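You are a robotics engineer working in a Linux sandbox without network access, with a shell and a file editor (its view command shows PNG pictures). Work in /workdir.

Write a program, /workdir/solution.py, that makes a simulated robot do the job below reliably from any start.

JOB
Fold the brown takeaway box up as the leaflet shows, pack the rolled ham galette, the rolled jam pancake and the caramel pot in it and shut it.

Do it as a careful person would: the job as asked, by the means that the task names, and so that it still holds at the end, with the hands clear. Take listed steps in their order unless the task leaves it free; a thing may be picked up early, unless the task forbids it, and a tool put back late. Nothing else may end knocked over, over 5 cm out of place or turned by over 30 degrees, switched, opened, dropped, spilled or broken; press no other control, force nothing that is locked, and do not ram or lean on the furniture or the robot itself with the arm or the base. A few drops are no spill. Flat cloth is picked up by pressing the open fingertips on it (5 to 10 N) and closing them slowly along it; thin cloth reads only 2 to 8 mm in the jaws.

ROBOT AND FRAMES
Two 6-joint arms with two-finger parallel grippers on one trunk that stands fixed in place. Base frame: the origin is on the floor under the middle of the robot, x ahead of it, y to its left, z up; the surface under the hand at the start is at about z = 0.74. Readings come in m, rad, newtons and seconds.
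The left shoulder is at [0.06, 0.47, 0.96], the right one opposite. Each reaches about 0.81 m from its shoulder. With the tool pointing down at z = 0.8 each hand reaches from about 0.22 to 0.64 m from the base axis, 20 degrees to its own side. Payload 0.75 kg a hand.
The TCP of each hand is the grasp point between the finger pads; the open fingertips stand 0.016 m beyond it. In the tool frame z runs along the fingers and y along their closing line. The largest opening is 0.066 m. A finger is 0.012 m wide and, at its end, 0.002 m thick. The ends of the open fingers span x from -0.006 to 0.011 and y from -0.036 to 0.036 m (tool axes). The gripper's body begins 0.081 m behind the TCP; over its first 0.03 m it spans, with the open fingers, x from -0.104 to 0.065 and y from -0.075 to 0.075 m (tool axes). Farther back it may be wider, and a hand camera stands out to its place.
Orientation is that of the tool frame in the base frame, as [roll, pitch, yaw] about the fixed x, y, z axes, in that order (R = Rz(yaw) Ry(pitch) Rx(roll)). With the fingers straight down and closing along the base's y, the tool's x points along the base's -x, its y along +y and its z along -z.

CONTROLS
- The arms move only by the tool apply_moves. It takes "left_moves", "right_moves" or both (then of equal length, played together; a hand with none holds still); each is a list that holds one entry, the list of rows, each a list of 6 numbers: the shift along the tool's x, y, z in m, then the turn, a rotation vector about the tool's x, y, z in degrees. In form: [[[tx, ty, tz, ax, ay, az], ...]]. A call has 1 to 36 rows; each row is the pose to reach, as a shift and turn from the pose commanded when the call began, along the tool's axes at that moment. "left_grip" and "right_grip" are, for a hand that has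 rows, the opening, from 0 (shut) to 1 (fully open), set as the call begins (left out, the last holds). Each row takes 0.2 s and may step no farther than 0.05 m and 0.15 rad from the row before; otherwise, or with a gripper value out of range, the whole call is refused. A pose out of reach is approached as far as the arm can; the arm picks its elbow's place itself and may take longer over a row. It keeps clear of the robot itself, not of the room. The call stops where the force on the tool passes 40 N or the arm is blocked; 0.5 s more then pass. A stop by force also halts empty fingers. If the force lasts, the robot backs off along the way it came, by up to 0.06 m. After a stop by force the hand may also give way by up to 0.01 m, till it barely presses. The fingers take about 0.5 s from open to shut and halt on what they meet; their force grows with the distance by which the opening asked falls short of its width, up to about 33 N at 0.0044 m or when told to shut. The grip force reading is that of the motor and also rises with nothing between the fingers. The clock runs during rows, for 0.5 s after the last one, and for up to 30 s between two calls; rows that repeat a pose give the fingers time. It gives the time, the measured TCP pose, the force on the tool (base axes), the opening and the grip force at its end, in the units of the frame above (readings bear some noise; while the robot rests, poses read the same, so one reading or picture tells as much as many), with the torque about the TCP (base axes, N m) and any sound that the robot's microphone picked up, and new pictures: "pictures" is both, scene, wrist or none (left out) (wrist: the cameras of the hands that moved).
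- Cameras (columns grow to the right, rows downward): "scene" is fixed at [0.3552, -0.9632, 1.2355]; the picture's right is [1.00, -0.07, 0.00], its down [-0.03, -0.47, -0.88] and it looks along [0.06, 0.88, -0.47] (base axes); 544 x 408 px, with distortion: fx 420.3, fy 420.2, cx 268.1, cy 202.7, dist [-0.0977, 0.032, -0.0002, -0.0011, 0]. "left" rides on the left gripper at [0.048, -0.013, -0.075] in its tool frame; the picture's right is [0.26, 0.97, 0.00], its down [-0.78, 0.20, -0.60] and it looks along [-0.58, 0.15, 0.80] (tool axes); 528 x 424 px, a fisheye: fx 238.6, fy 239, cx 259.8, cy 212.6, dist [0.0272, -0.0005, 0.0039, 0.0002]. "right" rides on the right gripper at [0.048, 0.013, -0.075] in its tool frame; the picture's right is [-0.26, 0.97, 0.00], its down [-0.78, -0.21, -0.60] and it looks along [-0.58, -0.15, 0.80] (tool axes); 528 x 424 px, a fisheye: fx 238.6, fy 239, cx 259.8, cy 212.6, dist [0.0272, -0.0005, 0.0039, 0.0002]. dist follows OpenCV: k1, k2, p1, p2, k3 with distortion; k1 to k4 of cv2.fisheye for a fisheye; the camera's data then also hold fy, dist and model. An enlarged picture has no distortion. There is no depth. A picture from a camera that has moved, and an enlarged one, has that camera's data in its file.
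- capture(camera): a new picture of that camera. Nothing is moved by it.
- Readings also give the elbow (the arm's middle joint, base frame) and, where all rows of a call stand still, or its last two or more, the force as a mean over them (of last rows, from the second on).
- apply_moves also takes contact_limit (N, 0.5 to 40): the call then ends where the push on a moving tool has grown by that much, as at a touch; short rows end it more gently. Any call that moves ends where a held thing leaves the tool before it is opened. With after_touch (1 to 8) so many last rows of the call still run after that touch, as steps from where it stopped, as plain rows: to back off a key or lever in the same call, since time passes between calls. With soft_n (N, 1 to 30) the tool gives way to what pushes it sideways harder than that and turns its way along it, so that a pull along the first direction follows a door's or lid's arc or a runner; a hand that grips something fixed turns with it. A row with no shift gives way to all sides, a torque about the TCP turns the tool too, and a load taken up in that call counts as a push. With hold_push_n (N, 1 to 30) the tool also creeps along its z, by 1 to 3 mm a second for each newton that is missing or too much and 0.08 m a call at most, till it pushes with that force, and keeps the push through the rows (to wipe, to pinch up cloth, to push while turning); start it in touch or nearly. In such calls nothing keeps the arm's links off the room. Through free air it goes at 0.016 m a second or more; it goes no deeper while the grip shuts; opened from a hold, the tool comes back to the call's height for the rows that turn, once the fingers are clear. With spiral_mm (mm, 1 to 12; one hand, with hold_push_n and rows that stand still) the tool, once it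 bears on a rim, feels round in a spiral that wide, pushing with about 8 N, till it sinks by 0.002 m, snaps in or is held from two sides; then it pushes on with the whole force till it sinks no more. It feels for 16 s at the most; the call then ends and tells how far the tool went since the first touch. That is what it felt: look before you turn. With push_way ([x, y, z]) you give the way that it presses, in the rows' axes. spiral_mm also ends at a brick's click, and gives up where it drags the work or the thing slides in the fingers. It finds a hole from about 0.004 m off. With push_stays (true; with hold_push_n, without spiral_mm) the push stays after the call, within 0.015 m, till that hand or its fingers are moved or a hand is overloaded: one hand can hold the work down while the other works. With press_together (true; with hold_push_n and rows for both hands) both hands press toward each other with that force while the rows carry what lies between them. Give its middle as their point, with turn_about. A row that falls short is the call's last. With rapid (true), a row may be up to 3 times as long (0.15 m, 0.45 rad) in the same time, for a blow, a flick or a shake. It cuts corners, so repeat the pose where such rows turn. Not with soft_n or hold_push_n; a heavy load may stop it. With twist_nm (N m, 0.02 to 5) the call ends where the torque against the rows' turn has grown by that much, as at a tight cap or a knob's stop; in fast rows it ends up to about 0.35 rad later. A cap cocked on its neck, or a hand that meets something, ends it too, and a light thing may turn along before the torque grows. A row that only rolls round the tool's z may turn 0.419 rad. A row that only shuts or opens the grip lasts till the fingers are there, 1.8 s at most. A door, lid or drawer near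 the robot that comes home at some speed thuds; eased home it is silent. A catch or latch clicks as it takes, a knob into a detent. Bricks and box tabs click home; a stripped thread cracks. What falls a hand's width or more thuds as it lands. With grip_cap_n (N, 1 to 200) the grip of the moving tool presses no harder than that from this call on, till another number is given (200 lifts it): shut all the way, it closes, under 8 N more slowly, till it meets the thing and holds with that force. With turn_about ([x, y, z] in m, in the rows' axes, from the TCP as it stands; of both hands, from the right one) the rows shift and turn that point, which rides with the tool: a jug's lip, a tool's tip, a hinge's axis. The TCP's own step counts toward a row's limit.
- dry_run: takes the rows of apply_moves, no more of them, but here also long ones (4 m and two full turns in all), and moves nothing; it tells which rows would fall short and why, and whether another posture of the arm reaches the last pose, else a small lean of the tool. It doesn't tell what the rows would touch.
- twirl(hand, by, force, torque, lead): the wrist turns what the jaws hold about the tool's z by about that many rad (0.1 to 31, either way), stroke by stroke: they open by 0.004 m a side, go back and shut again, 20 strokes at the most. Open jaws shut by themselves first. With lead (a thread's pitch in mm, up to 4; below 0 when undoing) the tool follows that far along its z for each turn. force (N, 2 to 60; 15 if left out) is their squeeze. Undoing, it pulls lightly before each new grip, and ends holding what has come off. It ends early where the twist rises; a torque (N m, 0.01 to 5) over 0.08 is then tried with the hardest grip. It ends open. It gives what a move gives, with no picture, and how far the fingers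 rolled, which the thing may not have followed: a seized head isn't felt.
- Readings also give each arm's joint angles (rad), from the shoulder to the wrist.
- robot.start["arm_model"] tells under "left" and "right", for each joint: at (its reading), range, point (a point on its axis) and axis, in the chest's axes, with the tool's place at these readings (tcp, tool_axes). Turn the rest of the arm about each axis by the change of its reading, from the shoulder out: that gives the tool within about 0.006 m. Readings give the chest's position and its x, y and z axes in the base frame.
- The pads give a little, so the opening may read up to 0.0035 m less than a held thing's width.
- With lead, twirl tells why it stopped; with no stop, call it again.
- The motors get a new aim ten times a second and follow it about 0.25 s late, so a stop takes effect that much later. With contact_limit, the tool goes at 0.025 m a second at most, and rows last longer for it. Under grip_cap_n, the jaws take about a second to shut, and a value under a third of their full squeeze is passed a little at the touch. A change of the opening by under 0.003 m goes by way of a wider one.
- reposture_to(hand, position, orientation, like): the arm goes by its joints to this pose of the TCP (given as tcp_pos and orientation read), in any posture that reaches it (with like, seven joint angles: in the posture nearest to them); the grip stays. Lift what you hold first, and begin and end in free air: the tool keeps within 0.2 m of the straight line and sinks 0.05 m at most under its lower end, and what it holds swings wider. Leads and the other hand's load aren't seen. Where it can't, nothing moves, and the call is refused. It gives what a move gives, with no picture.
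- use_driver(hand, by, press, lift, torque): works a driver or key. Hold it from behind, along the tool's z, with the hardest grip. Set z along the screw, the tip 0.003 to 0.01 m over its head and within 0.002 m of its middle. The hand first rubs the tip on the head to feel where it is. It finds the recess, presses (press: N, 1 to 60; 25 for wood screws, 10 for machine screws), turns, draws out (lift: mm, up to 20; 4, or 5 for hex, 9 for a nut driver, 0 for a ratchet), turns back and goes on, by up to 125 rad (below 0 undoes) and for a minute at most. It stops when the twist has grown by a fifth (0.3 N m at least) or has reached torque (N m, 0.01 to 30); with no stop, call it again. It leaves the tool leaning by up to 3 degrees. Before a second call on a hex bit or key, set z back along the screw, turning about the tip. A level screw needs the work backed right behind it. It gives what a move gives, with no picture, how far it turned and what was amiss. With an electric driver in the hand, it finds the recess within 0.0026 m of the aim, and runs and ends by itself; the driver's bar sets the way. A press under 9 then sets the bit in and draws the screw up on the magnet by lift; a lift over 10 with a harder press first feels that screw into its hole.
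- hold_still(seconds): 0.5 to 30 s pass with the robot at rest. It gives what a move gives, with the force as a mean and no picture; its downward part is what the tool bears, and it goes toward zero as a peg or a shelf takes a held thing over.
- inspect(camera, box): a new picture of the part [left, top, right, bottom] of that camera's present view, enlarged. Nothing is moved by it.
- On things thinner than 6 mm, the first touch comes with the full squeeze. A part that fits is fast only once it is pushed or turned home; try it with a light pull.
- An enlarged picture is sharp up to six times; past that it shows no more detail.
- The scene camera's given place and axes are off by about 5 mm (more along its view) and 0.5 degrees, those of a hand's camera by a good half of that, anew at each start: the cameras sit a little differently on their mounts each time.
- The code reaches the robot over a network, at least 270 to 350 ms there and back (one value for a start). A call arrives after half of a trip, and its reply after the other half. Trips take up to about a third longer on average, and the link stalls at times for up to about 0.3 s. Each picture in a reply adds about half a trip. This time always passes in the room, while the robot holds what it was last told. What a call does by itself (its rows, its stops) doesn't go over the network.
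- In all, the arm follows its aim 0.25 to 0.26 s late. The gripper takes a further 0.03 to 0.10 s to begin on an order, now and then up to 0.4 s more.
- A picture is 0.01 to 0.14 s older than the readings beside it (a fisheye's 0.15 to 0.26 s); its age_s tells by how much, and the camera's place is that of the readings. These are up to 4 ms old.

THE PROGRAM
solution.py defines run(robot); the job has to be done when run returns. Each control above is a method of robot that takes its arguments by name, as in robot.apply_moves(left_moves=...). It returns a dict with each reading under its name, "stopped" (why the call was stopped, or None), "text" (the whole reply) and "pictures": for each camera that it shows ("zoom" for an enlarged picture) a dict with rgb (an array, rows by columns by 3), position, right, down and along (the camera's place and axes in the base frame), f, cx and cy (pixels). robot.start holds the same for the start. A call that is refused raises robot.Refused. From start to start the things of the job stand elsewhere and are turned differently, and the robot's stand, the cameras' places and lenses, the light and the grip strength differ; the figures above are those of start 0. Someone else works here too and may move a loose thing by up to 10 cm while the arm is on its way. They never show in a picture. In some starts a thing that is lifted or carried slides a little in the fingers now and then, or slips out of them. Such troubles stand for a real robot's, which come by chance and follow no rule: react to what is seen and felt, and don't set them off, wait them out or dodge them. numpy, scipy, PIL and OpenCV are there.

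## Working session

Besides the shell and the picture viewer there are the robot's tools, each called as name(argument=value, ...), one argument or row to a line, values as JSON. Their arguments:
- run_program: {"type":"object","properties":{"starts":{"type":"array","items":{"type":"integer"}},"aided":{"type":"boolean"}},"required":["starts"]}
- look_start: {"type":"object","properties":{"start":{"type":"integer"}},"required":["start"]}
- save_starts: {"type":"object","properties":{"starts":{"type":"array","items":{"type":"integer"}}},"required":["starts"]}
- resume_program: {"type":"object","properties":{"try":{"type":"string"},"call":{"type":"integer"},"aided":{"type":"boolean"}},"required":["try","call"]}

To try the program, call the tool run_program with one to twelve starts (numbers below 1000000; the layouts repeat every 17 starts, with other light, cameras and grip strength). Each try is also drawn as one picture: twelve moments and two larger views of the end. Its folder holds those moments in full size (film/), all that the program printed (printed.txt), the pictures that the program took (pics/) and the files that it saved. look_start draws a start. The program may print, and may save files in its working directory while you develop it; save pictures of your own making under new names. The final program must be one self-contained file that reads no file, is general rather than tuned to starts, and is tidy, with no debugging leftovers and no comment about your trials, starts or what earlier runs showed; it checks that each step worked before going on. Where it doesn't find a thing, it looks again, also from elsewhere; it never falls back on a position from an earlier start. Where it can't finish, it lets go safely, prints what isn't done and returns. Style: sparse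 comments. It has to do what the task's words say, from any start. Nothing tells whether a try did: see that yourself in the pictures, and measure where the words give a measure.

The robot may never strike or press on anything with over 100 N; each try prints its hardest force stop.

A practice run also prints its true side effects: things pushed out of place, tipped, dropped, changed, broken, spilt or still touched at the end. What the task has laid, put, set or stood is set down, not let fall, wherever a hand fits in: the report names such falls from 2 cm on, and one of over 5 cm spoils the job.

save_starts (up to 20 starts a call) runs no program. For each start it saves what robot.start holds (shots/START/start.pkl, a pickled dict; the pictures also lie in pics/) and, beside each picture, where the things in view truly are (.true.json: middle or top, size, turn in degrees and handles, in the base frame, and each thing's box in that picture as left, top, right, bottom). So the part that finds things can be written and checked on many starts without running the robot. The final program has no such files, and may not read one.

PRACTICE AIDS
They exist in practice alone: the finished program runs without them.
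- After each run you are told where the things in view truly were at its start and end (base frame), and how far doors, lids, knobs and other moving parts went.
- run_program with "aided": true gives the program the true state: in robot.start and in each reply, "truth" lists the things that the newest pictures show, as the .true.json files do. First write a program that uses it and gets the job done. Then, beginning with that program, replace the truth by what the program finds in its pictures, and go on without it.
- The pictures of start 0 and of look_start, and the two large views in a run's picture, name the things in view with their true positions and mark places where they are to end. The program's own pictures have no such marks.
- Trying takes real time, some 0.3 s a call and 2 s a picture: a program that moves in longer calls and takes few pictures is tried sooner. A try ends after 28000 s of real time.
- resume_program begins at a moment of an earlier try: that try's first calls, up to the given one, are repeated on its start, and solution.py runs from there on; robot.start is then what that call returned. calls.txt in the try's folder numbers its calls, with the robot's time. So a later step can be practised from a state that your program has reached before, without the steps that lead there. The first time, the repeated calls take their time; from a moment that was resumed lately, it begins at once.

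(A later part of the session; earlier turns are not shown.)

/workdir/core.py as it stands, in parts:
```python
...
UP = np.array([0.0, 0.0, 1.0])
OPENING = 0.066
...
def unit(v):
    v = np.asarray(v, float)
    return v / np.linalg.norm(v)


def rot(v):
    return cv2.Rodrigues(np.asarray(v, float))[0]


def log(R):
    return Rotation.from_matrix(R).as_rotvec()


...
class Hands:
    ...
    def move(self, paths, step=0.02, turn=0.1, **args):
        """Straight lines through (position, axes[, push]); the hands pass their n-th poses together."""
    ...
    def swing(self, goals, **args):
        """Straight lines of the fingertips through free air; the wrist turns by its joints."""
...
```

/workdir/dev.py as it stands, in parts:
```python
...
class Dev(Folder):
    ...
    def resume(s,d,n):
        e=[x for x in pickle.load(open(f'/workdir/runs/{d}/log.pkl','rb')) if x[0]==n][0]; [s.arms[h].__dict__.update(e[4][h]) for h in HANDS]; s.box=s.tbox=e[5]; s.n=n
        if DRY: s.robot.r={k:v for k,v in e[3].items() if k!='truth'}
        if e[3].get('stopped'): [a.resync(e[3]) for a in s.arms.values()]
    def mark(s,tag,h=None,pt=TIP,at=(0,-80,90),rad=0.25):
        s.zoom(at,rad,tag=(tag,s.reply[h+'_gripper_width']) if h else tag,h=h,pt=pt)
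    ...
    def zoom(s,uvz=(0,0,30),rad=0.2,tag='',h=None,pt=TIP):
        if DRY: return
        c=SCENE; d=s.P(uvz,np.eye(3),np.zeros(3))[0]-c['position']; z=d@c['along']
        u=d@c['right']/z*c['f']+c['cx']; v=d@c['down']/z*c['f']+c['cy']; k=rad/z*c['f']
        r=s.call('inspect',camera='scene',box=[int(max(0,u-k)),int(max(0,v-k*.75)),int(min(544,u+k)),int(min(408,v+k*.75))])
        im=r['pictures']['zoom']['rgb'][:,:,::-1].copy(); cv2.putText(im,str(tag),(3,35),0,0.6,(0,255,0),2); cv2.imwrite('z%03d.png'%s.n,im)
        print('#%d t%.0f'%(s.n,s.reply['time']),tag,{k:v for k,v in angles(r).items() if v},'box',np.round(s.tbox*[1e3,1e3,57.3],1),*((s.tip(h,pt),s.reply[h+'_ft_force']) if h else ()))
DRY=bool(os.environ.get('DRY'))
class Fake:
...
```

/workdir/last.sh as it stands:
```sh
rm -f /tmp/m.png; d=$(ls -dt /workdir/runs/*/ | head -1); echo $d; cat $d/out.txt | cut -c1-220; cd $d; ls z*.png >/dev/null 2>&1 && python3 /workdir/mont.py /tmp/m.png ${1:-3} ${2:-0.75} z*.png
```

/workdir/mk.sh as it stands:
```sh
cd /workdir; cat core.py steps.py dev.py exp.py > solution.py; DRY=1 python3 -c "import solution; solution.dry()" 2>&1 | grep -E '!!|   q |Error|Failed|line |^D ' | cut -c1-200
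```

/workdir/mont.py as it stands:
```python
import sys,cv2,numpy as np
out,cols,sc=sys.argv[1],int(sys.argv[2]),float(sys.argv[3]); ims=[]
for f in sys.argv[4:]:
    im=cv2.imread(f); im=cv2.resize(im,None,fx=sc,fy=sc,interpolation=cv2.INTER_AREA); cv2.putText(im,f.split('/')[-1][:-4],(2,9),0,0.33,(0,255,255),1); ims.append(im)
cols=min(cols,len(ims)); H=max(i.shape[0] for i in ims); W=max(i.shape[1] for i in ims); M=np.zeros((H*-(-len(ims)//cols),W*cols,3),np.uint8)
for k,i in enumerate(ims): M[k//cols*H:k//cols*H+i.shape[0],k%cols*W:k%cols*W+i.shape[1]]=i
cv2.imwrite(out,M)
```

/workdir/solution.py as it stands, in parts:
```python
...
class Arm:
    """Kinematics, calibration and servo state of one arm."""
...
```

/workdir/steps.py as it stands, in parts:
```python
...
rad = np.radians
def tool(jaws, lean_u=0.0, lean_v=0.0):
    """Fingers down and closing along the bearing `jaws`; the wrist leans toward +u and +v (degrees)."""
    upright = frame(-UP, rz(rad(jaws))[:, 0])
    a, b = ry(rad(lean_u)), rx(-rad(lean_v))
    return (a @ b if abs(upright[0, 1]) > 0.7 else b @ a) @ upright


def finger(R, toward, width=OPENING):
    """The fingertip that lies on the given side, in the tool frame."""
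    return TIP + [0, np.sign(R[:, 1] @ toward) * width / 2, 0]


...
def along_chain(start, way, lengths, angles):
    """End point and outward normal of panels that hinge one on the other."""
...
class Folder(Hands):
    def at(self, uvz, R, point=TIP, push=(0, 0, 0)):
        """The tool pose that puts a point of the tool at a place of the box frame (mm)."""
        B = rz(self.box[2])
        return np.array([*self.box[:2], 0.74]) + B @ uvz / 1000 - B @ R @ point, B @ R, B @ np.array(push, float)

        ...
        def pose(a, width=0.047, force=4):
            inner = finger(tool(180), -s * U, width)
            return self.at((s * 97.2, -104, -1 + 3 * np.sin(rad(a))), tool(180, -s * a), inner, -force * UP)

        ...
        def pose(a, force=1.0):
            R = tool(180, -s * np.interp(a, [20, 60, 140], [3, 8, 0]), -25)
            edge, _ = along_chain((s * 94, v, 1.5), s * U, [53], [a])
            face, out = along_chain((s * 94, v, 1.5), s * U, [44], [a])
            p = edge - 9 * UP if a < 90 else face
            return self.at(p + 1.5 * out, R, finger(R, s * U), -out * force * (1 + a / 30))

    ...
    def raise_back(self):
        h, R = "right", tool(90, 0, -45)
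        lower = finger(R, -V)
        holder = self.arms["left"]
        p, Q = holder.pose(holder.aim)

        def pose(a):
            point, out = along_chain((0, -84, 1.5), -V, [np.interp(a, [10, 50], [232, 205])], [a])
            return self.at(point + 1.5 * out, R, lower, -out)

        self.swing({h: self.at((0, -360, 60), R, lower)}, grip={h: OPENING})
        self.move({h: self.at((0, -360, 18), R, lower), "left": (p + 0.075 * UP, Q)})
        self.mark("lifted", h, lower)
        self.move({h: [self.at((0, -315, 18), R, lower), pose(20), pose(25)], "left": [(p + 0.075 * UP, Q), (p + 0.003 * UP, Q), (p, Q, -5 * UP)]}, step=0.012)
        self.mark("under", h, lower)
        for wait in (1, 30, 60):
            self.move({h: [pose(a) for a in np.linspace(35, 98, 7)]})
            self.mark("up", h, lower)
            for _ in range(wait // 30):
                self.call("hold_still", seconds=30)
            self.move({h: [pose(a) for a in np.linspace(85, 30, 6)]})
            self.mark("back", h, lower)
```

```bash
cd /workdir && ls; ls runs | tail -5; ls runs/044_start12 runs/044_start12/film; cat runs/044_start12/out.txt; python3 - <<'E'
import pickle
L=pickle.load(open('/workdir/runs/044_start12/log.pkl','rb'))
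for x in L[::-1]:
    if x[3].get('truth'):
        for t in x[3]['truth']: print(t)
        break
E
```

```text
cal.pkl
calib.pkl
core.py
dev.py
exp.py
flat.py
kin.py
last.sh
lg.py
lib0.py
mk.sh
mont.py
pics
rect0.py
runs
shots
solution.py
start0
steps.py
t.py
t2.py
t3.py
t4.py
t5.py
t6.py
vis.py
040_start12
041_start12
042_start12
043_start12
044_start12
runs/044_start12:
calls.txt
film
film.png
log.pkl
out.txt
pics
printed.txt
solution.py
z115.png
z118.png
z121.png
z124.png
z129.png
z132.png
z137.png
z140.png
z143.png
z145.png
z147.png
z149.png
z151.png
z154.png
z156.png
z160.png

runs/044_start12/film:
00_204s.png
01_215s.png
02_226s.png
03_239s.png
04_252s.png
05_266s.png
06_266s.png
07_283s.png
08_322s.png
09_362s.png
10_392s.png
11_397s.png
  !! 112 drag:self.move({hand: path + [(path[-1][0] - lift * UP, {'rplat': 13}
  !! 113 go:b.drag(h,(0.365,-0.06,0)); b.move({h:b.arms[h].pos {'rplat': 13}
#115 t214 locate {'Sn': 88, 'EFn': 90, 'EBn': -1, 'T': 75, 'I': 104, 'F': 90, 'EFp': 90, 'Sp': 88, 'EBp': -1} box [367.2 -60.    0.5]
   >> heard: click, click
#118 t221 ('seat', 0.0497) {'T': 82, 'I': 97, 'F': 90, 'EFn': 90, 'EFp': 90, 'Sn': 89, 'Sp': 89, 'B': -2, 'EBn': -1, 'EBp': -1} box [367.2 -59.8   0.3] [-1.6 78.1 56. ] [0.2, -0.2, 20.7]
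#121 t226 ('seat', 0.0497) {'T': 90, 'I': 89, 'F': 90, 'EFn': 90, 'EFp': 90, 'Sn': 89, 'Sp': 89, 'B': -2, 'EBn': -1, 'EBp': -1} box [367.  -60.2   0.5] [-1.2 77.8 54.9] [3.0, 4.4, 29.7]
#124 t232 locate {'EBp': -1, 'EBn': -1, 'T': 91, 'Sp': 89, 'Sn': 89, 'F': 90, 'I': 88, 'EFn': 90} box [366.8 -61.    0.5]
#129 t243 locate {'F': 90, 'I': 89, 'T': 91, 'EFp': 90, 'EFn': 90, 'Sp': 89, 'Sn': 89, 'EBp': -1, 'EBn': -1} box [364.2 -29.   -0.5]
#132 t252 ('round', 0.0659) {'I': 89, 'F': 90, 'T': 91, 'EBp': 166, 'EFp': 90, 'EFn': 90, 'Sp': 89, 'Sn': 89, 'EBn': -1} box [364.  -29.   -0.6] [ 78.7 -43.3  40.7] [-9.3, -7.7, 2.0]
#137 t264 ('round', 0.0656) {'F': 90, 'I': 89, 'T': 91, 'EBn': 162, 'EFp': 90, 'EFn': 90, 'Sn': 89, 'EBp': 88, 'Sp': 89} box [364.2 -29.   -0.5] [-73.6 -44.2  40. ] [8.3, 7.8, -6.1]
#140 t268 locate {'F': 90, 'I': 89, 'T': 91, 'EFn': 90, 'EBn': 86, 'EBp': 88, 'Sp': 89, 'Sn': 89} box [364.  -29.   -0.6]
#143 t275 ('lifted', 0.0659) {'F': 90, 'I': 90, 'T': 91, 'EFp': 90, 'EFn': 90, 'Sp': 89, 'Sn': 89, 'L': -1} box [365.1 -28.2  -0.4] [  -0.6 -360.2   17.7] [-5.7, 0.2, 5.2]
#145 t278 ('under', 0.0659) {'I': 90, 'F': 90, 'T': 91, 'K': 2, 'EFp': 90, 'EFn': 90, 'L': 13, 'Sp': 89, 'Sn': 89} box [364.9 -27.2  -0.2] [  -1.6 -289.8   94.5] [-1.6, -0.8, -7.9]
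#147 t283 ('up', 0.0659) {'I': 90, 'F': 90, 'K': 1, 'T': 91, 'EFn': 90, 'L': 14, 'Sp': 89, 'Sn': 89, 'B': 86} box [365.  -27.4  -0.2] [  1.9 -62.7 204.5] [-6.7, -7.0, -0.4]
#149 t287 ('back', 0.0659) {'I': 90, 'F': 90, 'K': 1, 'T': 91, 'EFp': 90, 'EFn': 90, 'L': 3, 'Sp': 89, 'Sn': 89} box [364.9 -27.5  -0.2] [  -1.4 -275.5  111.1] [1.5, 0.5, 4.0]
#151 t291 ('up', 0.0659) {'I': 90, 'F': 90, 'K': 1, 'T': 91, 'EFn': 90, 'L': 10, 'Sp': 89, 'Sn': 89, 'B': 89} box [365.2 -27.6  -0.3] [  1.9 -62.5 204.4] [-7.1, -7.1, -0.7]
#154 t326 ('back', 0.0659) {'I': 90, 'F': 90, 'K': 1, 'T': 91, 'EFp': 90, 'EFn': 90, 'L': 3, 'Sp': 89, 'Sn': 89} box [366. -28.   0.] [  -3.4 -275.6  111.9] [2.5, 0.0, 4.0]
#156 t330 ('up', 0.0659) {'I': 90, 'F': 90, 'K': 1, 'T': 91, 'EFn': 90, 'L': 9, 'Sp': 89, 'Sn': 89, 'B': 90} box [366. -28.   0.] [  0.8 -62.1 204.9] [-7.2, -7.3, -0.1]
#160 t396 ('back', 0.0659) {'F': 90, 'I': 90, 'K': 1, 'T': 91, 'EFp': 90, 'EFn': 90, 'L': 3, 'Sp': 89, 'Sn': 89} box [366. -28.   0.] [  -3.9 -274.8  111.3] [3.0, 1.0, 3.0]
{'name': 'brown takeaway box', 'centre': [0.366, -0.028, 0.741], 'size': [0.188, 0.168, 0.003], 'yaw': -180.0, 'tilt': 0, 'foot_top_z': [0.74, 0.743]}
{'name': 'rolled ham galette', 'centre': [0.539, 0.119, 0.752], 'size': [0.128, 0.043, 0.024], 'yaw': 26.0, 'tilt': 0, 'foot_top_z': [0.74, 0.764]}
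{'name': 'brown takeaway box inside', 'top': [0.366, -0.03, 0.743], 'size': [0.161, 0.131], 'yaw': -180.0}
{'name': 'rolled jam pancake', 'centre': [0.425, 0.163, 0.752], 'size': [0.128, 0.043, 0.024], 'yaw': -98.0, 'tilt': 0, 'foot_top_z': [0.74, 0.764]}
{'name': 'caramel pot', 'centre': [0.336, 0.225, 0.749], 'size': [0.05, 0.05, 0.018], 'yaw': 149.0, 'tilt': 0, 'foot_top_z': [0.74, 0.758]}
{'name': 'brown takeaway box front wall', 'centre': [0.366, 0.056, 0.768], 'moves': 'turns', 'axis': [1.0, 0.0, 0.0], 'pivot': [0.366, 0.056, 0.741], 'now': 89.6, 'shut_open': [90.0, 0.0]}
{'name': 'brown takeaway box inner wall', 'centre': [0.366, 0.05, 0.768], 'handles': [[0.366, 0.05, 0.75]], 'moves': 'turns', 'axis': [1.0, 0.0, 0.0], 'pivot': [0.366, 0.05, 0.794], 'now': 89.7, 'shut_open': [90.0, 0.0]}
{'name': 'brown takeaway box lid flap', 'centre': [0.366, -0.282, 0.902], 'handles': [[0.366, -0.292, 0.912]], 'moves': 'turns', 'axis': [-1.0, 0.0, 0.0], 'pivot': [0.366, -0.266, 0.886], 'now': 1.2, 'shut_open': [90.0, 0.0]}
{'name': 'brown takeaway box wall top', 'centre': [0.366, 0.053, 0.794], 'moves': 'turns', 'axis': [1.0, 0.0, 0.0], 'pivot': [0.366, 0.056, 0.794], 'now': 90.9, 'shut_open': [90.0, 0.0]}
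{'name': 'brown takeaway box left front ear', 'centre': [0.431, 0.053, 0.768], 'handles': [[0.408, 0.053, 0.758]], 'moves': 'turns', 'axis': [0.01, 0.0, 1.0], 'pivot': [0.461, 0.053, 0.769], 'now': 89.6, 'shut_open': [90.0, 0.0]}
{'name': 'brown takeaway box right front ear', 'centre': [0.301, 0.053, 0.768], 'handles': [[0.324, 0.053, 0.764]], 'moves': 'turns', 'axis': [0.01, 0.0, -1.0], 'pivot': [0.272, 0.053, 0.769], 'now': 89.6, 'shut_open': [90.0, 0.0]}
{'name': 'brown takeaway box lid', 'centre': [0.366, -0.209, 0.831], 'moves': 'turns', 'axis': [-1.0, 0.0, 0.0], 'pivot': [0.366, -0.152, 0.776], 'now': 2.9, 'shut_open': [90.0, 0.0]}
{'name': 'brown takeaway box left side', 'centre': [0.461, -0.028, 0.768], 'moves': 'turns', 'axis': [0.0, -1.0, 0.0], 'pivot': [0.46, -0.028, 0.741], 'now': 89.3, 'shut_open': [90.0, 0.0]}
{'name': 'brown takeaway box right side', 'centre': [0.272, -0.028, 0.768], 'moves': 'turns', 'axis': [0.0, 1.0, 0.0], 'pivot': [0.272, -0.028, 0.741], 'now': 89.3, 'shut_open': [90.0, 0.0]}
{'name': 'brown takeaway box right lid wing', 'centre': [0.256, -0.212, 0.834], 'handles': [[0.24, -0.22, 0.842]], 'moves': 'turns', 'axis': [0.0, 0.72, -0.69], 'pivot': [0.277, -0.209, 0.831], 'now': 0.2, 'shut_open': [90.0, 0.0]}
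{'name': 'brown takeaway box left lid wing', 'centre': [0.476, -0.212, 0.834], 'handles': [[0.493, -0.22, 0.842]], 'moves': 'turns', 'axis': [0.0, -0.72, 0.69], 'pivot': [0.456, -0.209, 0.831], 'now': 0.4, 'shut_open': [90.0, 0.0]}
```

```bash
cd /workdir && ls runs/001* runs/001*/pics; ls *.png
```

```text
ls: cannot access 'runs/001*': No such file or directory
ls: cannot access 'runs/001*/pics': No such file or directory
ls: cannot access '*.png': No such file or directory
```

View /workdir/runs/044_start12/film.png

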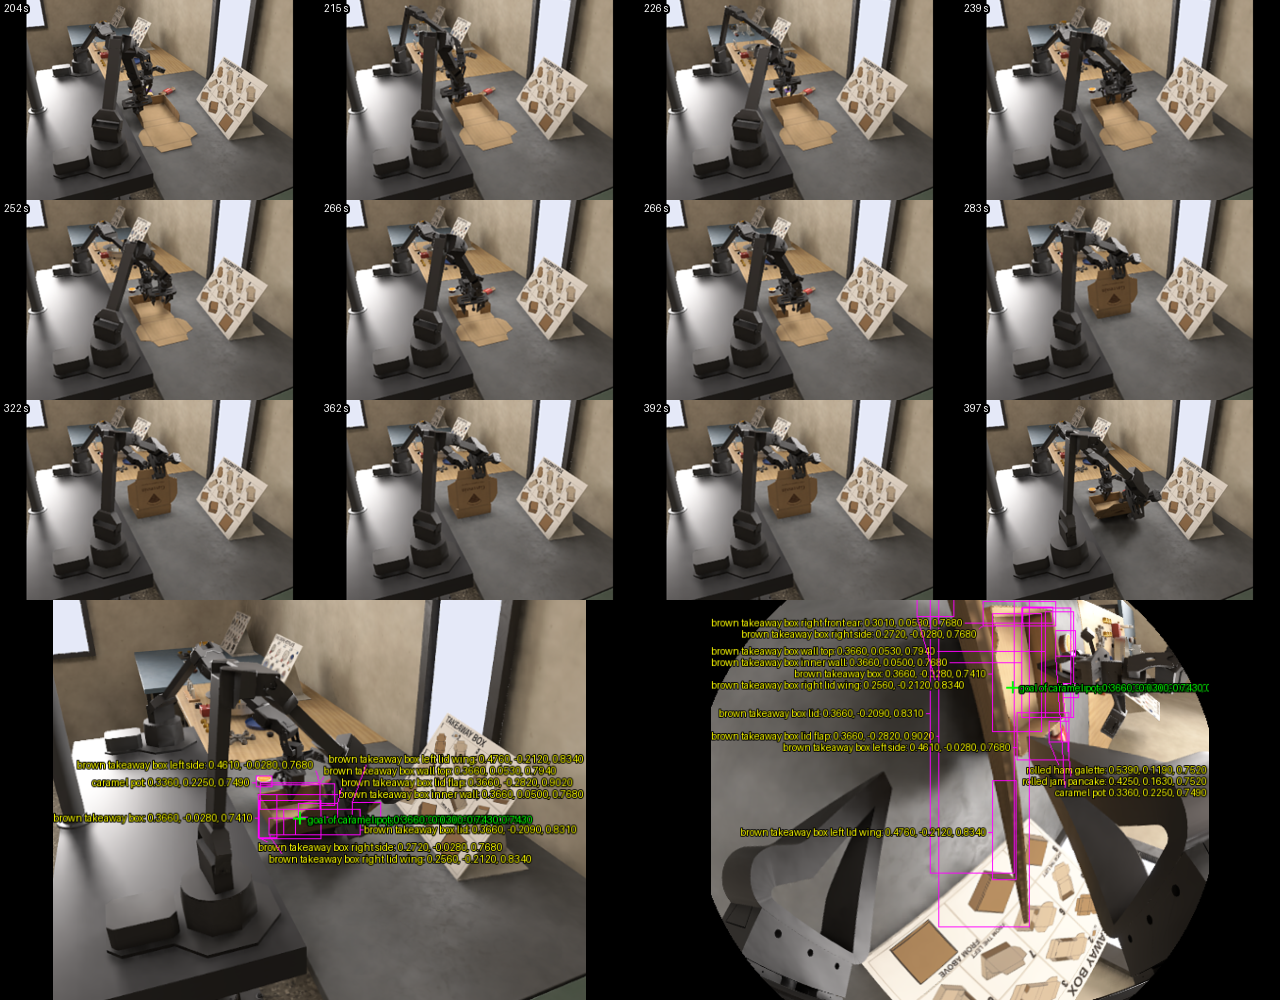

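```bash
cd /workdir && ls runs | head -8; ls runs/00[0-4]*/pics pics | head -40
```

```text
002_start0
003_start0
004_start0
005_start12
005_start9
006_start12
007_start12
008_start12
pics:

runs/002_start0/pics:
000_left.json
000_left.png
000_right.json
000_right.png
000_scene.json
000_scene.png
001_zoom.json
001_zoom.png
002_zoom.json
002_zoom.png
003_zoom.json
003_zoom.png
004_zoom.json
004_zoom.png
005_zoom.json
005_zoom.png
006_zoom.json
006_zoom.png

runs/003_start0/pics:
000_left.json
000_left.png
000_right.json
000_right.png
000_scene.json
000_scene.png
001_zoom.json
001_zoom.png
002_zoom.json
002_zoom.png
003_zoom.json
003_zoom.png
004_zoom.json
004_zoom.png
005_zoom.json
005_zoom.png
006_zoom.json
```

```bash
cd /workdir && python3 mont.py /tmp/m.png 3 0.8 runs/003_start0/pics/00[1-6]_zoom.png
```

```text
(no output)
```

View /tmp/m.png

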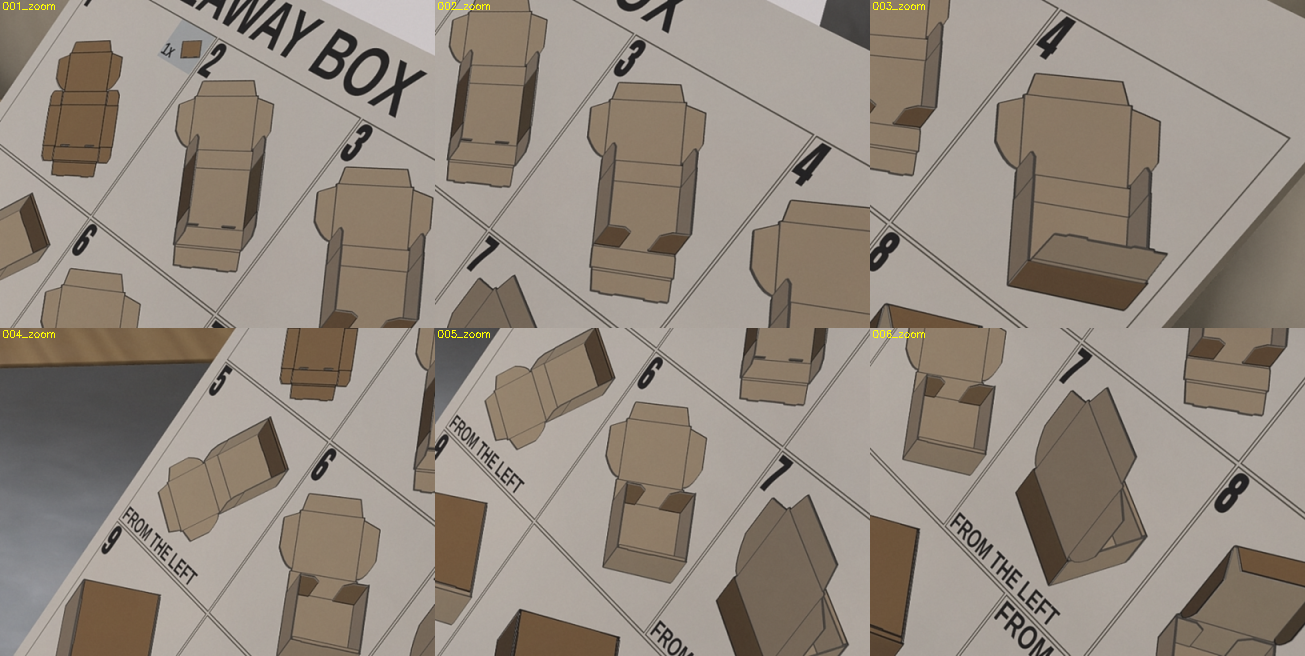

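```bash
cd /workdir && cat flat.py vis.py t2.py; python3 - <<'E'
import pickle,numpy as np
s=pickle.load(open('/workdir/shots/12/start.pkl','rb'))
print(np.round(s['arm_model']['right']['range'],2))
import solution as S
a=S.Arm(s,'right'); print(a.upper,a.fore,a.tool,a.bend,a.shoulder)
E
```

```text
HALF=np.array([(0,195),(34,195),(35.5,198),(68.5,198),(70,195),(88,195),(91,144),(91,137.3),(95.5,137.3),(95.5,90),None or (np.nan,np.nan),
 (97,140),(135,140),(144.5,121),(144.5,81),(147,81),(147,-80.5),(144.5,-80.5),(144.5,-121),(135,-140),(97,-140),(np.nan,np.nan),
 (97,-143),(108,-150),(118,-161),(127,-175),(134,-190),(134,-269),(90,-287),(90,-294),(84,-294),(73,-338),(0,-338)])*1e-3
def outline(step=0.006):
    P=[];T=[];I=[]
    for sg in(1,-1):
        H=HALF*[sg,1]
        for i,(a,b) in enumerate(zip(H[:-1],H[1:])):
            L=np.linalg.norm(b-a)
            if not L>0.009: continue
            n=max(1,int((L-0.004)/step)); t=(b-a)/L
            for f in (np.arange(n)+0.5)/n:
                P.append([*(a+t*(0.002+f*(L-0.004))),0]); T.append([-t[1]*sg,t[0]*sg,0]); I.append(i)
    return np.array(P),np.array(T),np.array(I)
def fit_flat(cam,R,t,ranges=(25,18,12,8,5,3,3)):
    P,N,I=outline()
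    im=cam['rgb'].astype(np.float32); f=cv2.GaussianBlur(im[...,0]-im[...,2],(0,0),0.8)
    for rg in ranges:
        uv,ok=project(P@R.T+t,cam)
        Tn=np.cross(N,[0,0,1.]); d=project((P+Tn*1e-3)@R.T+t,cam)[0]-uv; n=np.stack([d[:,1],-d[:,0]],1); n/=np.linalg.norm(n,axis=1,keepdims=True)+1e-12
        n*=np.sign(((project((P+N*1e-3)@R.T+t,cam)[0]-uv)*n).sum(1))[:,None]
        s=np.arange(-rg-2,rg+2.01,0.5); v=sample(f,uv[:,None]+s[None,:,None]*n[:,None])
        g=v[:,:-4]-v[:,4:]; k=np.argmax(g[:,1:-1],1)+1; ar=np.arange(len(k)); a,b,c=g[ar,k-1],g[ar,k],g[ar,k+1]
        off=s[k+2]+0.5*np.clip(0.5*(a-c)/(a-2*b+c-1e-6),-1,1); ok&=(b>10)&(b>=a)&(b>=c)
        tgt=uv+off[:,None]*n
        for it in range(4):
            def res(x): return ((project((P@R.T+t)@rv(x[:3]).T+x[3:],cam)[0]-tgt)*n).sum(1)[ok]
            r=res(np.zeros(6)); J=np.stack([(res(e*1e-5)-r)/1e-5 for e in np.eye(6)],1)
            w=1/(1+(r/(rg*0.25))**2)**2; H=J.T@(J*w[:,None])+np.diag([100]*3+[2500]*3)*rg
            x=-np.linalg.solve(H,J.T@(w*r)); R=rv(x[:3])@R; t=rv(x[:3])@t+x[3:]
    sc=1/np.abs(((project((P+N*1e-3)@R.T+t,cam)[0]-project(P@R.T+t,cam)[0])*n).sum(1))[ok]
    return R,t,np.linalg.inv(H)*0.25,r,I[ok],sc
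def project(P,cam):
    """Pixels of points given in the camera's axes (right, down, along)."""
    x,y,z=P[...,0],P[...,1],P[...,2]
    k=cam.get('dist')
    if cam.get('model')=='fisheye':
        r=np.hypot(x,y)+1e-12; t=np.arctan2(r,z); t2=t*t
        g=t*(1+t2*(k[0]+t2*(k[1]+t2*(k[2]+t2*k[3]))))/r
        a,b,ok=x*g,y*g,t<1.04
    else:
        zz=np.maximum(z,1e-3); a,b=x/zz,y/zz; r2=a*a+b*b; ok=z>0.01
        if k is not None:
            g=1+r2*(k[0]+r2*(k[1]+r2*k[4])); ok=ok&(r2<1.2)
            a,b=a*g+2*k[2]*a*b+k[3]*(r2+2*a*a),b*g+k[2]*(r2+2*b*b)+2*k[3]*a*b
    u=a*cam['f']+cam['cx']; v=b*cam.get('fy',cam['f'])+cam['cy']
    H,W=cam['rgb'].shape[:2]
    return np.stack([u,v],-1),ok&(u>1)&(v>1)&(u<W-2)&(v<H-2)
def cam_pose(cam):
    U,_,V=np.linalg.svd(np.column_stack([cam['right'],cam['down'],cam['along']]))
    return np.array(cam['position'],float),U@V
def sample(img,uv):
    flat=uv.reshape(-1,2).astype(np.float32); n=len(flat)
    pad=np.zeros((-(-n//1024)*1024,2),np.float32); pad[:n]=flat
    out=cv2.remap(img,pad.reshape(-1,1024,2),None,cv2.INTER_LINEAR,borderMode=cv2.BORDER_REPLICATE)
    return out.reshape(len(pad),*img.shape[2:])[:n].reshape(uv.shape[:-1]+img.shape[2:])
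for f in 'lib0 kin vis flat'.split(): exec(open(f+'.py').read())
from scipy.optimize import least_squares
D=pickle.load(open('calib.pkl','rb')); st=pickle.load(open('shots/0/start.pkl','rb'))
def grav(K,q):
    p,R,O,A=K.chain(q); m=[(0.8,(O[1]+O[2]*2)/3,1),(0.75,(O[2]+O[3])/2,2),(0.75,O[3]+R[:,2]*0.07-R[:,0]*0.01,5)]
    return np.array([sum(np.cross(c-O[j],[0,0,-9.8*w])@A[j] for w,c,k in m if k>=j) for j in range(6)])
for mode in('off+base',):
  print(mode)
  for s in(9,12):
    for h in('right','left'):
        K=Kin(st,h); d=[x for x in D if x['s']==s and x['h']==h and x['n']>=75]
        for x in d: x['g']=grav(K,x['q']); x['W']=np.linalg.cholesky(np.linalg.inv(x['C']*4+np.diag([.003**2]*3+[.0005**2]*3))).T
        def res(v,raw=False):
            o=[]
            for x in d:
                q=x['q']+v[:6]
                if mode in('off+grav','all'): q=q+v[12:18]*x['g']
                if mode in('off+lash','all'): q=q+v[18:24]*np.tanh((x['qc']-x['q'])/0.003)
                p,R=K.fk(q); Rc=R@x['R'].T@x['Rc']; pc=p+R@(x['R'].T@(x['pc']-x['p'])+v[9:12]); Rc=Rc@rv(v[6:9])
                if mode in('off+base','all'): B=rv(v[24:27]); Rc=B@Rc; pc=B@(pc-K.S)+K.S+v[27:30]
                e=np.r_[lg(Rc.T@x['Rt']),Rc.T@(x['pt']-pc)]
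                tip=x['Rc'].T@(x['p']-x['pc'])
                o.append(np.r_[np.degrees(R.T@Rc@e[:3]),(x['pt']+x['Rt']@tip-pc-Rc@tip)*1e3] if raw else x['W']@e)
            if raw: return np.array(o)
            return np.r_[np.concatenate(o),v[:6]/0.1,v[6:9]/0.006,v[9:12]/0.003,v[12:24]/0.05,v[24:27]/0.03,v[27:]/0.02]
        r=least_squares(res,np.zeros(30),loss='soft_l1'); v=r.x
        print(s,h,len(d),'cost %.0f'%r.cost,'off',np.round(np.degrees(v[:6]),1),'cam',np.round(np.degrees(v[6:9]),1),np.round(v[9:12]*1e3,1),'mad',np.round(np.median(np.abs(res(v,True)),0)*1.48,1))
        if mode!='off': print('      ',np.round(np.degrees(v[12:27]),1),np.round(v[27:]*1e3,1))
        if mode=='off+base': CAL=globals().setdefault('CAL',{}); CAL[s,h]=np.r_[v[:12],v[24:]]; pickle.dump(CAL,open('cal.pkl','wb'))
[[-3.05  3.05]
 [-1.82  1.22]
 [ 0.    0.  ]
 [ 0.03  3.11]
 [-3.05  3.05]
 [-1.83  2.2 ]
 [-3.05  3.05]]
0.30582612707223034 0.29999823332813147 0.19972503598697888 0.19586248255721822 [ 0.06 -0.47  0.96]
```

```bash
cd /workdir && python3 - <<'E'
s=open('steps.py').read()
i=s.index("        for wait in (1, 30, 60):")
s=s[:i]+'''        self.move({h: [pose(a) for a in np.linspace(35, 98, 7)]})
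        self.mark("up", h, lower)
        self.move({h: [pose(a) for a in np.linspace(85, 30, 6)]})
        self.mark("back", h, lower)

    def fold_wing(self, s, jaws, back=40, lid=3):
        """The fingers twist the wing up like a fork; then the open jaws tip it over and squeeze it onto the lid."""
        h = "right"
        hinge, out = along_chain((s * 89.4, -84, 1.5), -V, [53, 118], [back, lid])
        d = np.cross(out, U)
        flat = tool(jaws, 0, back + lid - 90)

        def fork(a, away=0, r=24):
            turn = rot(d * s * rad(a))
            return self.at(hinge + turn @ (s * r * U) + away * d, turn @ rot(-out * s * rad(12)) @ flat)

        def jaw(u, width, away=0, below=10):
            return self.at(hinge + s * u * U + below * out + away * d, flat, finger(flat, out, width))

        self.swing({h: fork(0, 50, 45)}, grip={h: OPENING})
        self.move({h: fork(0)}, free=True)
        self.move({h: fork(0)}, grip={h: 0.004}, wait=2)
        self.mark("fork", h)
        self.move({h: [fork(a) for a in np.linspace(15, 135, 9)]})
        self.mark("twisted", h)
        self.move({h: [fork(a) for a in np.linspace(120, 65, 4)]})
        self.move({h: [fork(65), fork(65, 50, 45)]}, grip={h: 0.02})
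        self.mark("free", h)
        self.swing({h: jaw(45, 0.044, 50)}, grip={h: 0.044})
        self.move({h: [jaw(45, 0.044), jaw(-22, 0.044)]}, step=0.008)
        self.mark("swept", h)
        self.move({h: jaw(-26, 0, below=0)}, grip={h: 0}, wait=3)
        self.mark("squeezed", h)
        self.move({h: [jaw(-22, OPENING), jaw(25, OPENING), jaw(45, OPENING, 100)]}, grip={h: OPENING})
        self.mark("done", h)
'''
open('steps.py','w').write(s)
E
cat > exp.py <<'E'
START=12
def go(b):
    b.resume('044_start12',149); h='right'
    p,R=b.arms[h].pose(b.arms[h].aim); b.move({h:(p-R[:,2]*0.06,R)})
    for s,j in((1,90),(-1,90)):
        b.fold_wing(s,j)
E
sh mk.sh; python3 - <<'E'
import numpy as np
out=np.array([0,-np.sin(.75),-np.cos(.75)]);print(np.cross(out,[1,0,0]))
E
```

```text
[ 0.         -0.73168887  0.68163876]
```

```bash
cd /workdir && cat > exp.py <<'E'
START=12
def go(b):
    b.resume('044_start12',149); h='right'
    if DRY: b.mark=lambda t,*a: print('D ',t,b.arms[h].q.round(2))
    p,R=b.arms[h].pose(b.arms[h].aim); b.move({h:(p-R[:,2]*0.06,R)})
    for s,j in((1,270),(-1,90),(1,90)):
        b.fold_wing(s,j)
E
sh mk.sh
```

```text
D  fork [0.18 0.61 1.57 0.86 1.26 2.74]
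D  twisted [0.32 0.28 2.01 0.94 0.72 0.38]
D  free [0.23 0.39 1.61 0.66 1.2  1.86]
D  swept [0.23 0.36 1.97 1.05 0.95 2.57]
D  squeezed [0.21 0.37 2.   1.07 0.95 2.53]
D  done [0.05 0.38 1.64 0.85 1.26 2.78]
D  fork [ 0.5  -0.11  2.75  1.8   0.59 -1.15]
D  twisted [0.41 0.07 2.32 0.92 0.89 1.96]
D  free [ 0.51 -0.34  2.51  0.76  0.73  1.07]
D  swept [ 0.35  0.06  2.45  1.26  0.81 -0.75]
D  squeezed [ 0.31  0.1   2.45  1.27  0.82 -0.81]
D  done [ 0.11 -0.45  2.61  0.92  1.12 -0.45]
D  fork [ 0.18  0.63  1.54  0.86  1.27 -0.4 ]
D  twisted [ 0.33  0.27  2.02  0.94  0.72 -2.75]
D  free [ 0.23  0.39  1.59  0.66  1.21 -1.27]
D  swept [ 0.23  0.37  1.95  1.04  0.96 -0.56]
D  squeezed [ 0.21  0.38  1.98  1.06  0.95 -0.61]
D  done [ 0.05  0.39  1.61  0.85  1.26 -0.36]
```

```bash
cd /workdir && sed -i 's/self.swing({h: fork(0, 50, 45)}, grip={h: OPENING})/self.swing({h: fork(0, 100, 35)}, grip={h: OPENING})/' steps.py && cat > exp.py <<'E'
START=12
def go(b):
    b.resume('044_start12',149); h='right'
    p,R=b.arms[h].pose(b.arms[h].aim); b.move({h:(p-R[:,2]*0.07,R)})
    for s,j in((1,270),(-1,90)):
        b.fold_wing(s,j)
E
sed -i 's/def mark(s,tag,h=None,pt=TIP,at=(0,-80,90),rad=0.25)/def mark(s,tag,h=None,pt=TIP,at=(0,-170,100),rad=0.2)/' dev.py
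sed -i "s/{k:v for k,v in angles(r).items() if v}/{k:v for k,v in angles(r).items() if v and k not in QUIET}/" dev.py; sed -i "s/^DRY=bool/QUIET=('F','T','I','Sn','Sp','EFn','EFp')\nDRY=bool/" dev.py
sh mk.sh
```

```text
(no output)
```

resume_program(
  try="044_start12",
  call=149,
  aided=true,
)

```text
start 12: the program ran to its end; ended at 370 s after 34 calls; force stops 0; side effects: crepe box front is still touched; crepe box inner is still touched; picture: runs/045_start12/film.png
truly, at the start (base frame, m): brown takeaway box middle [0.4, -0.122, 0.741], turned 179.0 degrees; rolled ham galette middle [0.539, 0.119, 0.752], turned 26.0 degrees; brown takeaway box inside top [0.4, -0.124, 0.743], turned 179.0 degrees; rolled jam pancake middle [0.425, 0.163, 0.752], turned -98.0 degrees; caramel pot middle [0.336, 0.225, 0.749], turned 149.0 degrees; brown takeaway box inner wall middle [0.402, 0.048, 0.741], turned to -0.0 degrees (shut 90.0, open 0.0); brown takeaway box wall top middle [0.402, 0.019, 0.741], turned to -0.0 degrees (shut 90.0, open 0.0); brown takeaway box front wall middle [0.401, -0.011, 0.741], turned to -0.0 degrees (shut 90.0, open 0.0); brown takeaway box right front ear middle [0.281, -0.01, 0.741], turned to -0.0 degrees (shut 90.0, open 0.0); brown takeaway box right side middle [0.279, -0.12, 0.741], turned to 0.0 degrees (shut 90.0, open 0.0); brown takeaway box left front ear middle [0.522, -0.014, 0.741], turned to -0.0 degrees (shut 90.0, open 0.0); brown takeaway box right back ear middle [0.278, -0.23, 0.741], turned to 0.0 degrees (shut 90.0, open 0.0); brown takeaway box back wall middle [0.398, -0.233, 0.741], turned to -0.0 degrees (shut 90.0, open 0.0); brown takeaway box right lid wing middle [0.287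, -0.34, 0.741], turned to 0.0 degrees (shut 90.0, open 0.0); brown takeaway box left side middle [0.52, -0.124, 0.741], turned to 0.0 degrees (shut 90.0, open 0.0); brown takeaway box lid middle [0.397, -0.338, 0.741], turned to 0.0 degrees (shut 90.0, open 0.0)
truly, at the end (base frame, m): brown takeaway box middle [0.359, -0.033, 0.741], turned 177.0 degrees; rolled ham galette middle [0.539, 0.119, 0.752], turned 26.0 degrees; brown takeaway box inside top [0.359, -0.034, 0.743], turned 177.0 degrees; rolled jam pancake middle [0.425, 0.163, 0.752], turned -98.0 degrees; caramel pot middle [0.336, 0.225, 0.749], turned 149.0 degrees; brown takeaway box front wall middle [0.364, 0.051, 0.768], turned to 89.5 degrees (shut 90.0, open 0.0); brown takeaway box inner wall middle [0.364, 0.045, 0.768], turned to 89.7 degrees (shut 90.0, open 0.0); brown takeaway box wall top middle [0.364, 0.048, 0.794], turned to 90.8 degrees (shut 90.0, open 0.0); brown takeaway box left front ear middle [0.429, 0.044, 0.768], turned to 89.6 degrees (shut 90.0, open 0.0); brown takeaway box right front ear middle [0.299, 0.052, 0.768], turned to 89.6 degrees (shut 90.0, open 0.0); brown takeaway box left side middle [0.453, -0.038, 0.768], turned to 89.3 degrees (shut 90.0, open 0.0); brown takeaway box right side middle [0.265, -0.027, 0.768], turned to 89.3 degrees (shut 90.0, open 0.0); brown takeaway box lid flap middle [0.342, -0.321, 0.853], turned to -1.3 degrees (shut 90.0, open 0.0); brown takeaway box right lid wing middle [0.238, -0.229, 0.807], turned to 0.2 degrees (shut 90.0, open 0.0); brown takeaway box left back ear middle [0.419, -0.118, 0.768], turned to 87.3 degrees (shut 90.0, open 0.0); brown takeaway box right back ear middle [0.289, -0.112, 0.768], turned to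 85.9 degrees (shut 90.0, open 0.0)
truly, parts that move: brown takeaway box inner wall turns from 90 (shut) to 0 (open) degrees: -0 at the start, -0 to 104.8 on the way, 89.7 at the end; brown takeaway box wall top turns from 90 (shut) to 0 (open) degrees: -0 at the start, -0 to 91.4 on the way, 90.8 at the end; brown takeaway box front wall turns from 90 (shut) to 0 (open) degrees: -0 at the start, -0 to 90.3 on the way, 89.5 at the end; brown takeaway box right front ear turns from 90 (shut) to 0 (open) degrees: -0 at the start, -0 to 89.9 on the way, 89.6 at the end; brown takeaway box right side turns from 90 (shut) to 0 (open) degrees: 0 at the start, 0 to 89.4 on the way, 89.3 at the end; brown takeaway box left front ear turns from 90 (shut) to 0 (open) degrees: -0 at the start, -0 to 89.7 on the way, 89.6 at the end; brown takeaway box right back ear turns from 90 (shut) to 0 (open) degrees: 0 at the start, -0.9 to 162 on the way, 85.9 at the end; brown takeaway box back wall turns from 90 (shut) to 0 (open) degrees: -0 at the start, -1.6 to 85.8 on the way, 28.3 at the end
```

```bash
cd /workdir && sh last.sh 4 0.62 | grep -v '!!'
```

```text
/workdir/runs/045_start12/
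#154 t300 ('fork', 0.0041) {'K': 1, 'L': 3, 'EBp': 88} box [365.2 -28.   -0.2] [ 111.5 -210.2  113.2] [-3.2, -0.5, 2.8]
#156 t307 ('twisted', 0.0054) {'Wp': 118, 'K': -12, 'L': -5, 'EBp': 88} box [363.9 -28.7  -0.9] [  80.6 -204.5  126.5] [13.5, 2.7, -6.6]
   >> stopped in row 12 (right hand): the held thing left the tool; the commanded pose is now the measured one
#160 t315 ('free', 0.0205) {'Wp': 62, 'K': -2, 'L': 1, 'EBp': 87} box [363.9 -30.2  -0.9] [ 110.4 -217.1  186.4] [1.3, 0.4, -6.3]
#163 t323 ('swept', 0.0446) {'Wp': 95, 'L': 1, 'K': -2, 'EBp': 87} box [357.3 -32.2  -4.6] [  99.8 -199.4  130.7] [12.4, -0.5, -3.5]
#165 t325 ('squeezed', 0.0) {'Wp': 102, 'K': -1, 'L': 4, 'EBp': 87} box [356.7 -31.9  -4.9] [  97.8 -207.5  121.5] [6.0, -2.0, 6.3]
#167 t328 ('done', 0.0656) {'Wp': 62, 'EBp': 87, 'EBn': 86, 'K': -1} box [356.3 -32.2  -5.2] [ 163.9 -251.4  204.9] [0.7, 0.3, -5.9]
#171 t341 ('fork', 0.0046) {'K': -1, 'L': 1, 'EBp': 87, 'EBn': 86} box [358.6 -32.5  -3.9] [ -92.8 -211.   117.1] [-5.5, -1.2, 2.0]
#173 t348 ('twisted', 0.0046) {'L': 1, 'K': -1, 'Wp': 62, 'EBn': 86} box [359.  -32.7  -3.4] [ -57.  -198.4  127.8] [-7.9, -2.2, 1.7]
#176 t354 ('free', 0.0197) {'K': -1, 'L': 1, 'EBp': 87, 'EBn': 86} box [359.  -32.7  -3.4] [ -91.5 -221.2  178.5] [-0.4, 0.5, -5.4]
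#179 t364 ('swept', 0.0435) {'L': 1, 'K': -1, 'Wp': 62, 'B': 28} box [359.  -32.8  -3.4] [ -51.9 -200.5  124.3] [-7.7, -2.2, 1.7]
#181 t366 ('squeezed', 0.0) {'L': 1, 'K': -1, 'Wp': 62, 'B': 28} box [359.  -32.8  -3.4] [ -46.3 -207.5  117.1] [2.8, 0.5, 1.8]
#183 t369 ('done', 0.0659) {'K': -1, 'EBp': 87, 'EBn': 86} box [359.  -32.7  -3.4] [-113.9 -270.6  201.8] [-0.4, 1.1, -5.8]
```

View /tmp/m.png

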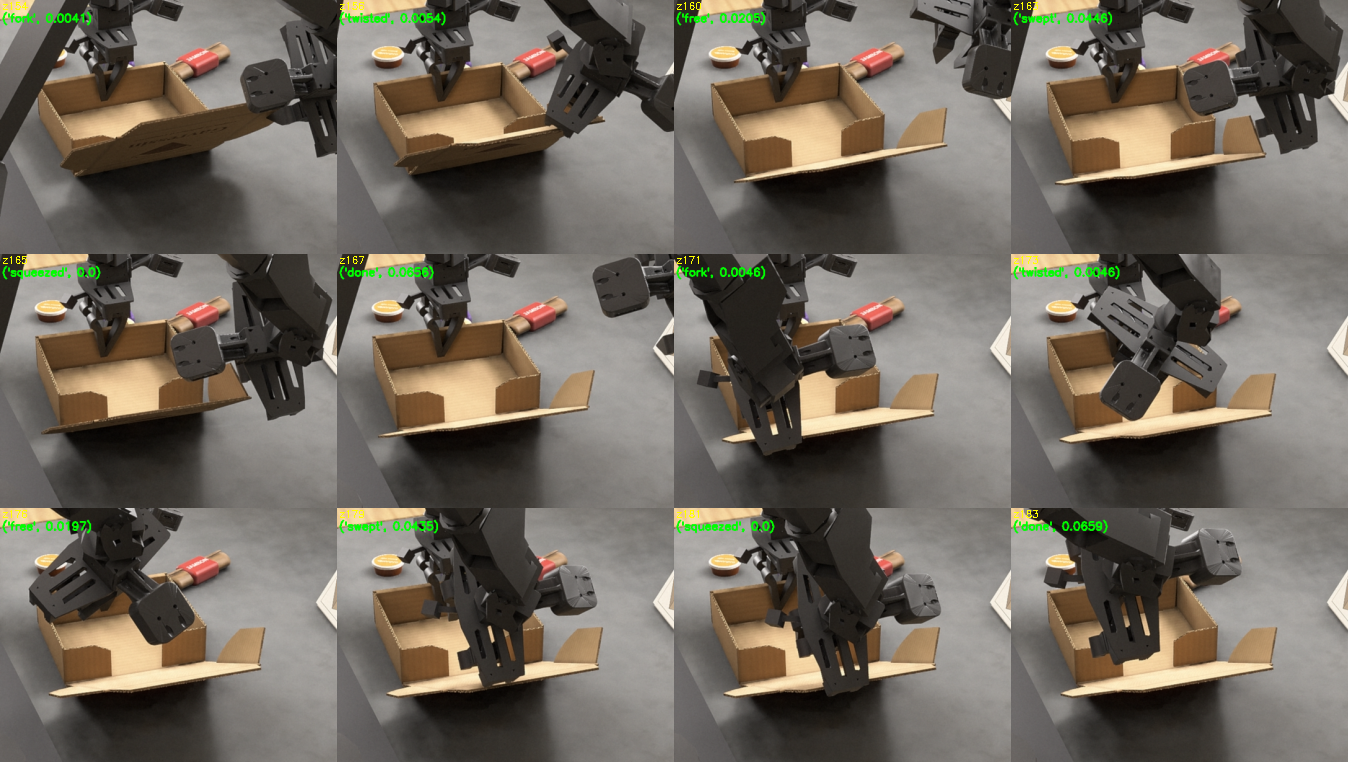

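```bash
cd /workdir && python3 - <<'E'
s=open('steps.py').read()
i=s.index("    def fold_wing(")
s=s[:i]+'''    def fold_wing(self, s):
        """The fingers twist the wing up like a fork; then the open jaws tip it over and squeeze it onto the lid."""
        h = "right"
        flat = tool(180 + 90 * s, 0, -45)
        d, n = unit(UP - V), unit(UP + V)
        splay = rot(n * s * rad(14))

        def lid(angle, x, y=0, far=0):
            point, out = along_chain((s * (89.4 + x), -84, 1.5), -V, [173 + far], [angle])
            return point - y * out

        def fork(a, angle=45, far=0, r=26):
            turn = rot(d * s * rad(a))
            return self.at(lid(angle, 0, 0, far) + turn @ (s * r * U), turn @ splay @ flat)

        def jaws(roll, width, angle, x, far=0):
            R = splay @ rot(d * s * rad(90 + roll)) @ flat
            return self.at(lid(angle, x, -1.5 - 5 * np.cos(rad(roll)), far), R, finger(R, -n, width))

        self.swing({h: fork(0, 36, 100, 35)}, grip={h: OPENING})
        self.move({h: fork(0, 34)}, free=True)
        self.move({h: [fork(0, 35)] * 3 + [fork(0)]}, grip={h: 0.003})
        self.mark("fork", h)
        self.move({h: [fork(a) for a in np.linspace(15, 120, 8)]}, turn=0.14)
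        self.mark("twisted", h)
        self.move({h: [fork(a) for a in (105, 90, 75)] + [fork(75, 42, 50, 45), fork(90, 42, 110, 45)]}, grip={h: 0.012}, turn=0.14)
        self.mark("free", h)
        path = [(30, -18, 120), (12, -18, 90), (15, -18, 50), (35, -18, 45), (62, -18, 20), (62, -18, 0)]
        self.move({h: [jaws(33, OPENING, *place) for place in path]}, grip={h: OPENING})
        self.mark("under", h)
        self.move({h: jaws(33, OPENING, 62, -68)}, step=0.008)
        self.mark("swept", h)
        self.move({h: [jaws(45, 0.034, 58, -50), jaws(90, 0.034, 45, -32)]}, grip={h: 0.034})
        self.mark("rolled", h)
        self.move({h: jaws(90, 0.006, 45, -28)}, grip={h: 0}, wait=3)
        self.mark("squeezed", h)
        self.move({h: [jaws(90, OPENING, 40, -25)] * 2 + [jaws(90, OPENING, 40, 0), jaws(90, OPENING, 40, 15, 100)]}, grip={h: OPENING})
        self.mark("done", h)
'''
open('steps.py','w').write(s)
E
cat > exp.py <<'E'
START=12
def go(b):
    b.resume('044_start12',149); h='right'
    p,R=b.arms[h].pose(b.arms[h].aim); b.move({h:(p-R[:,2]*0.07,R)})
    for s in(1,-1):
        b.fold_wing(s); b.box=b.tbox
E
sh mk.sh
```

```text
  !! 166 fold_wing:self.move({h: [jaws(33, OPENING, *place) for place {'rplat': -22}
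```

```bash
cd /workdir && python3 - <<'E'
s=open('steps.py').read()
s=s.replace("R = splay @ rot(d * s * rad(90 + roll)) @ flat","R = rot(n * s * rad(0.4 * roll - 22)) @ rot(d * s * rad(90 + roll)) @ flat")
open('steps.py','w').write(s)
E
sh mk.sh
```

```text
(no output)
```

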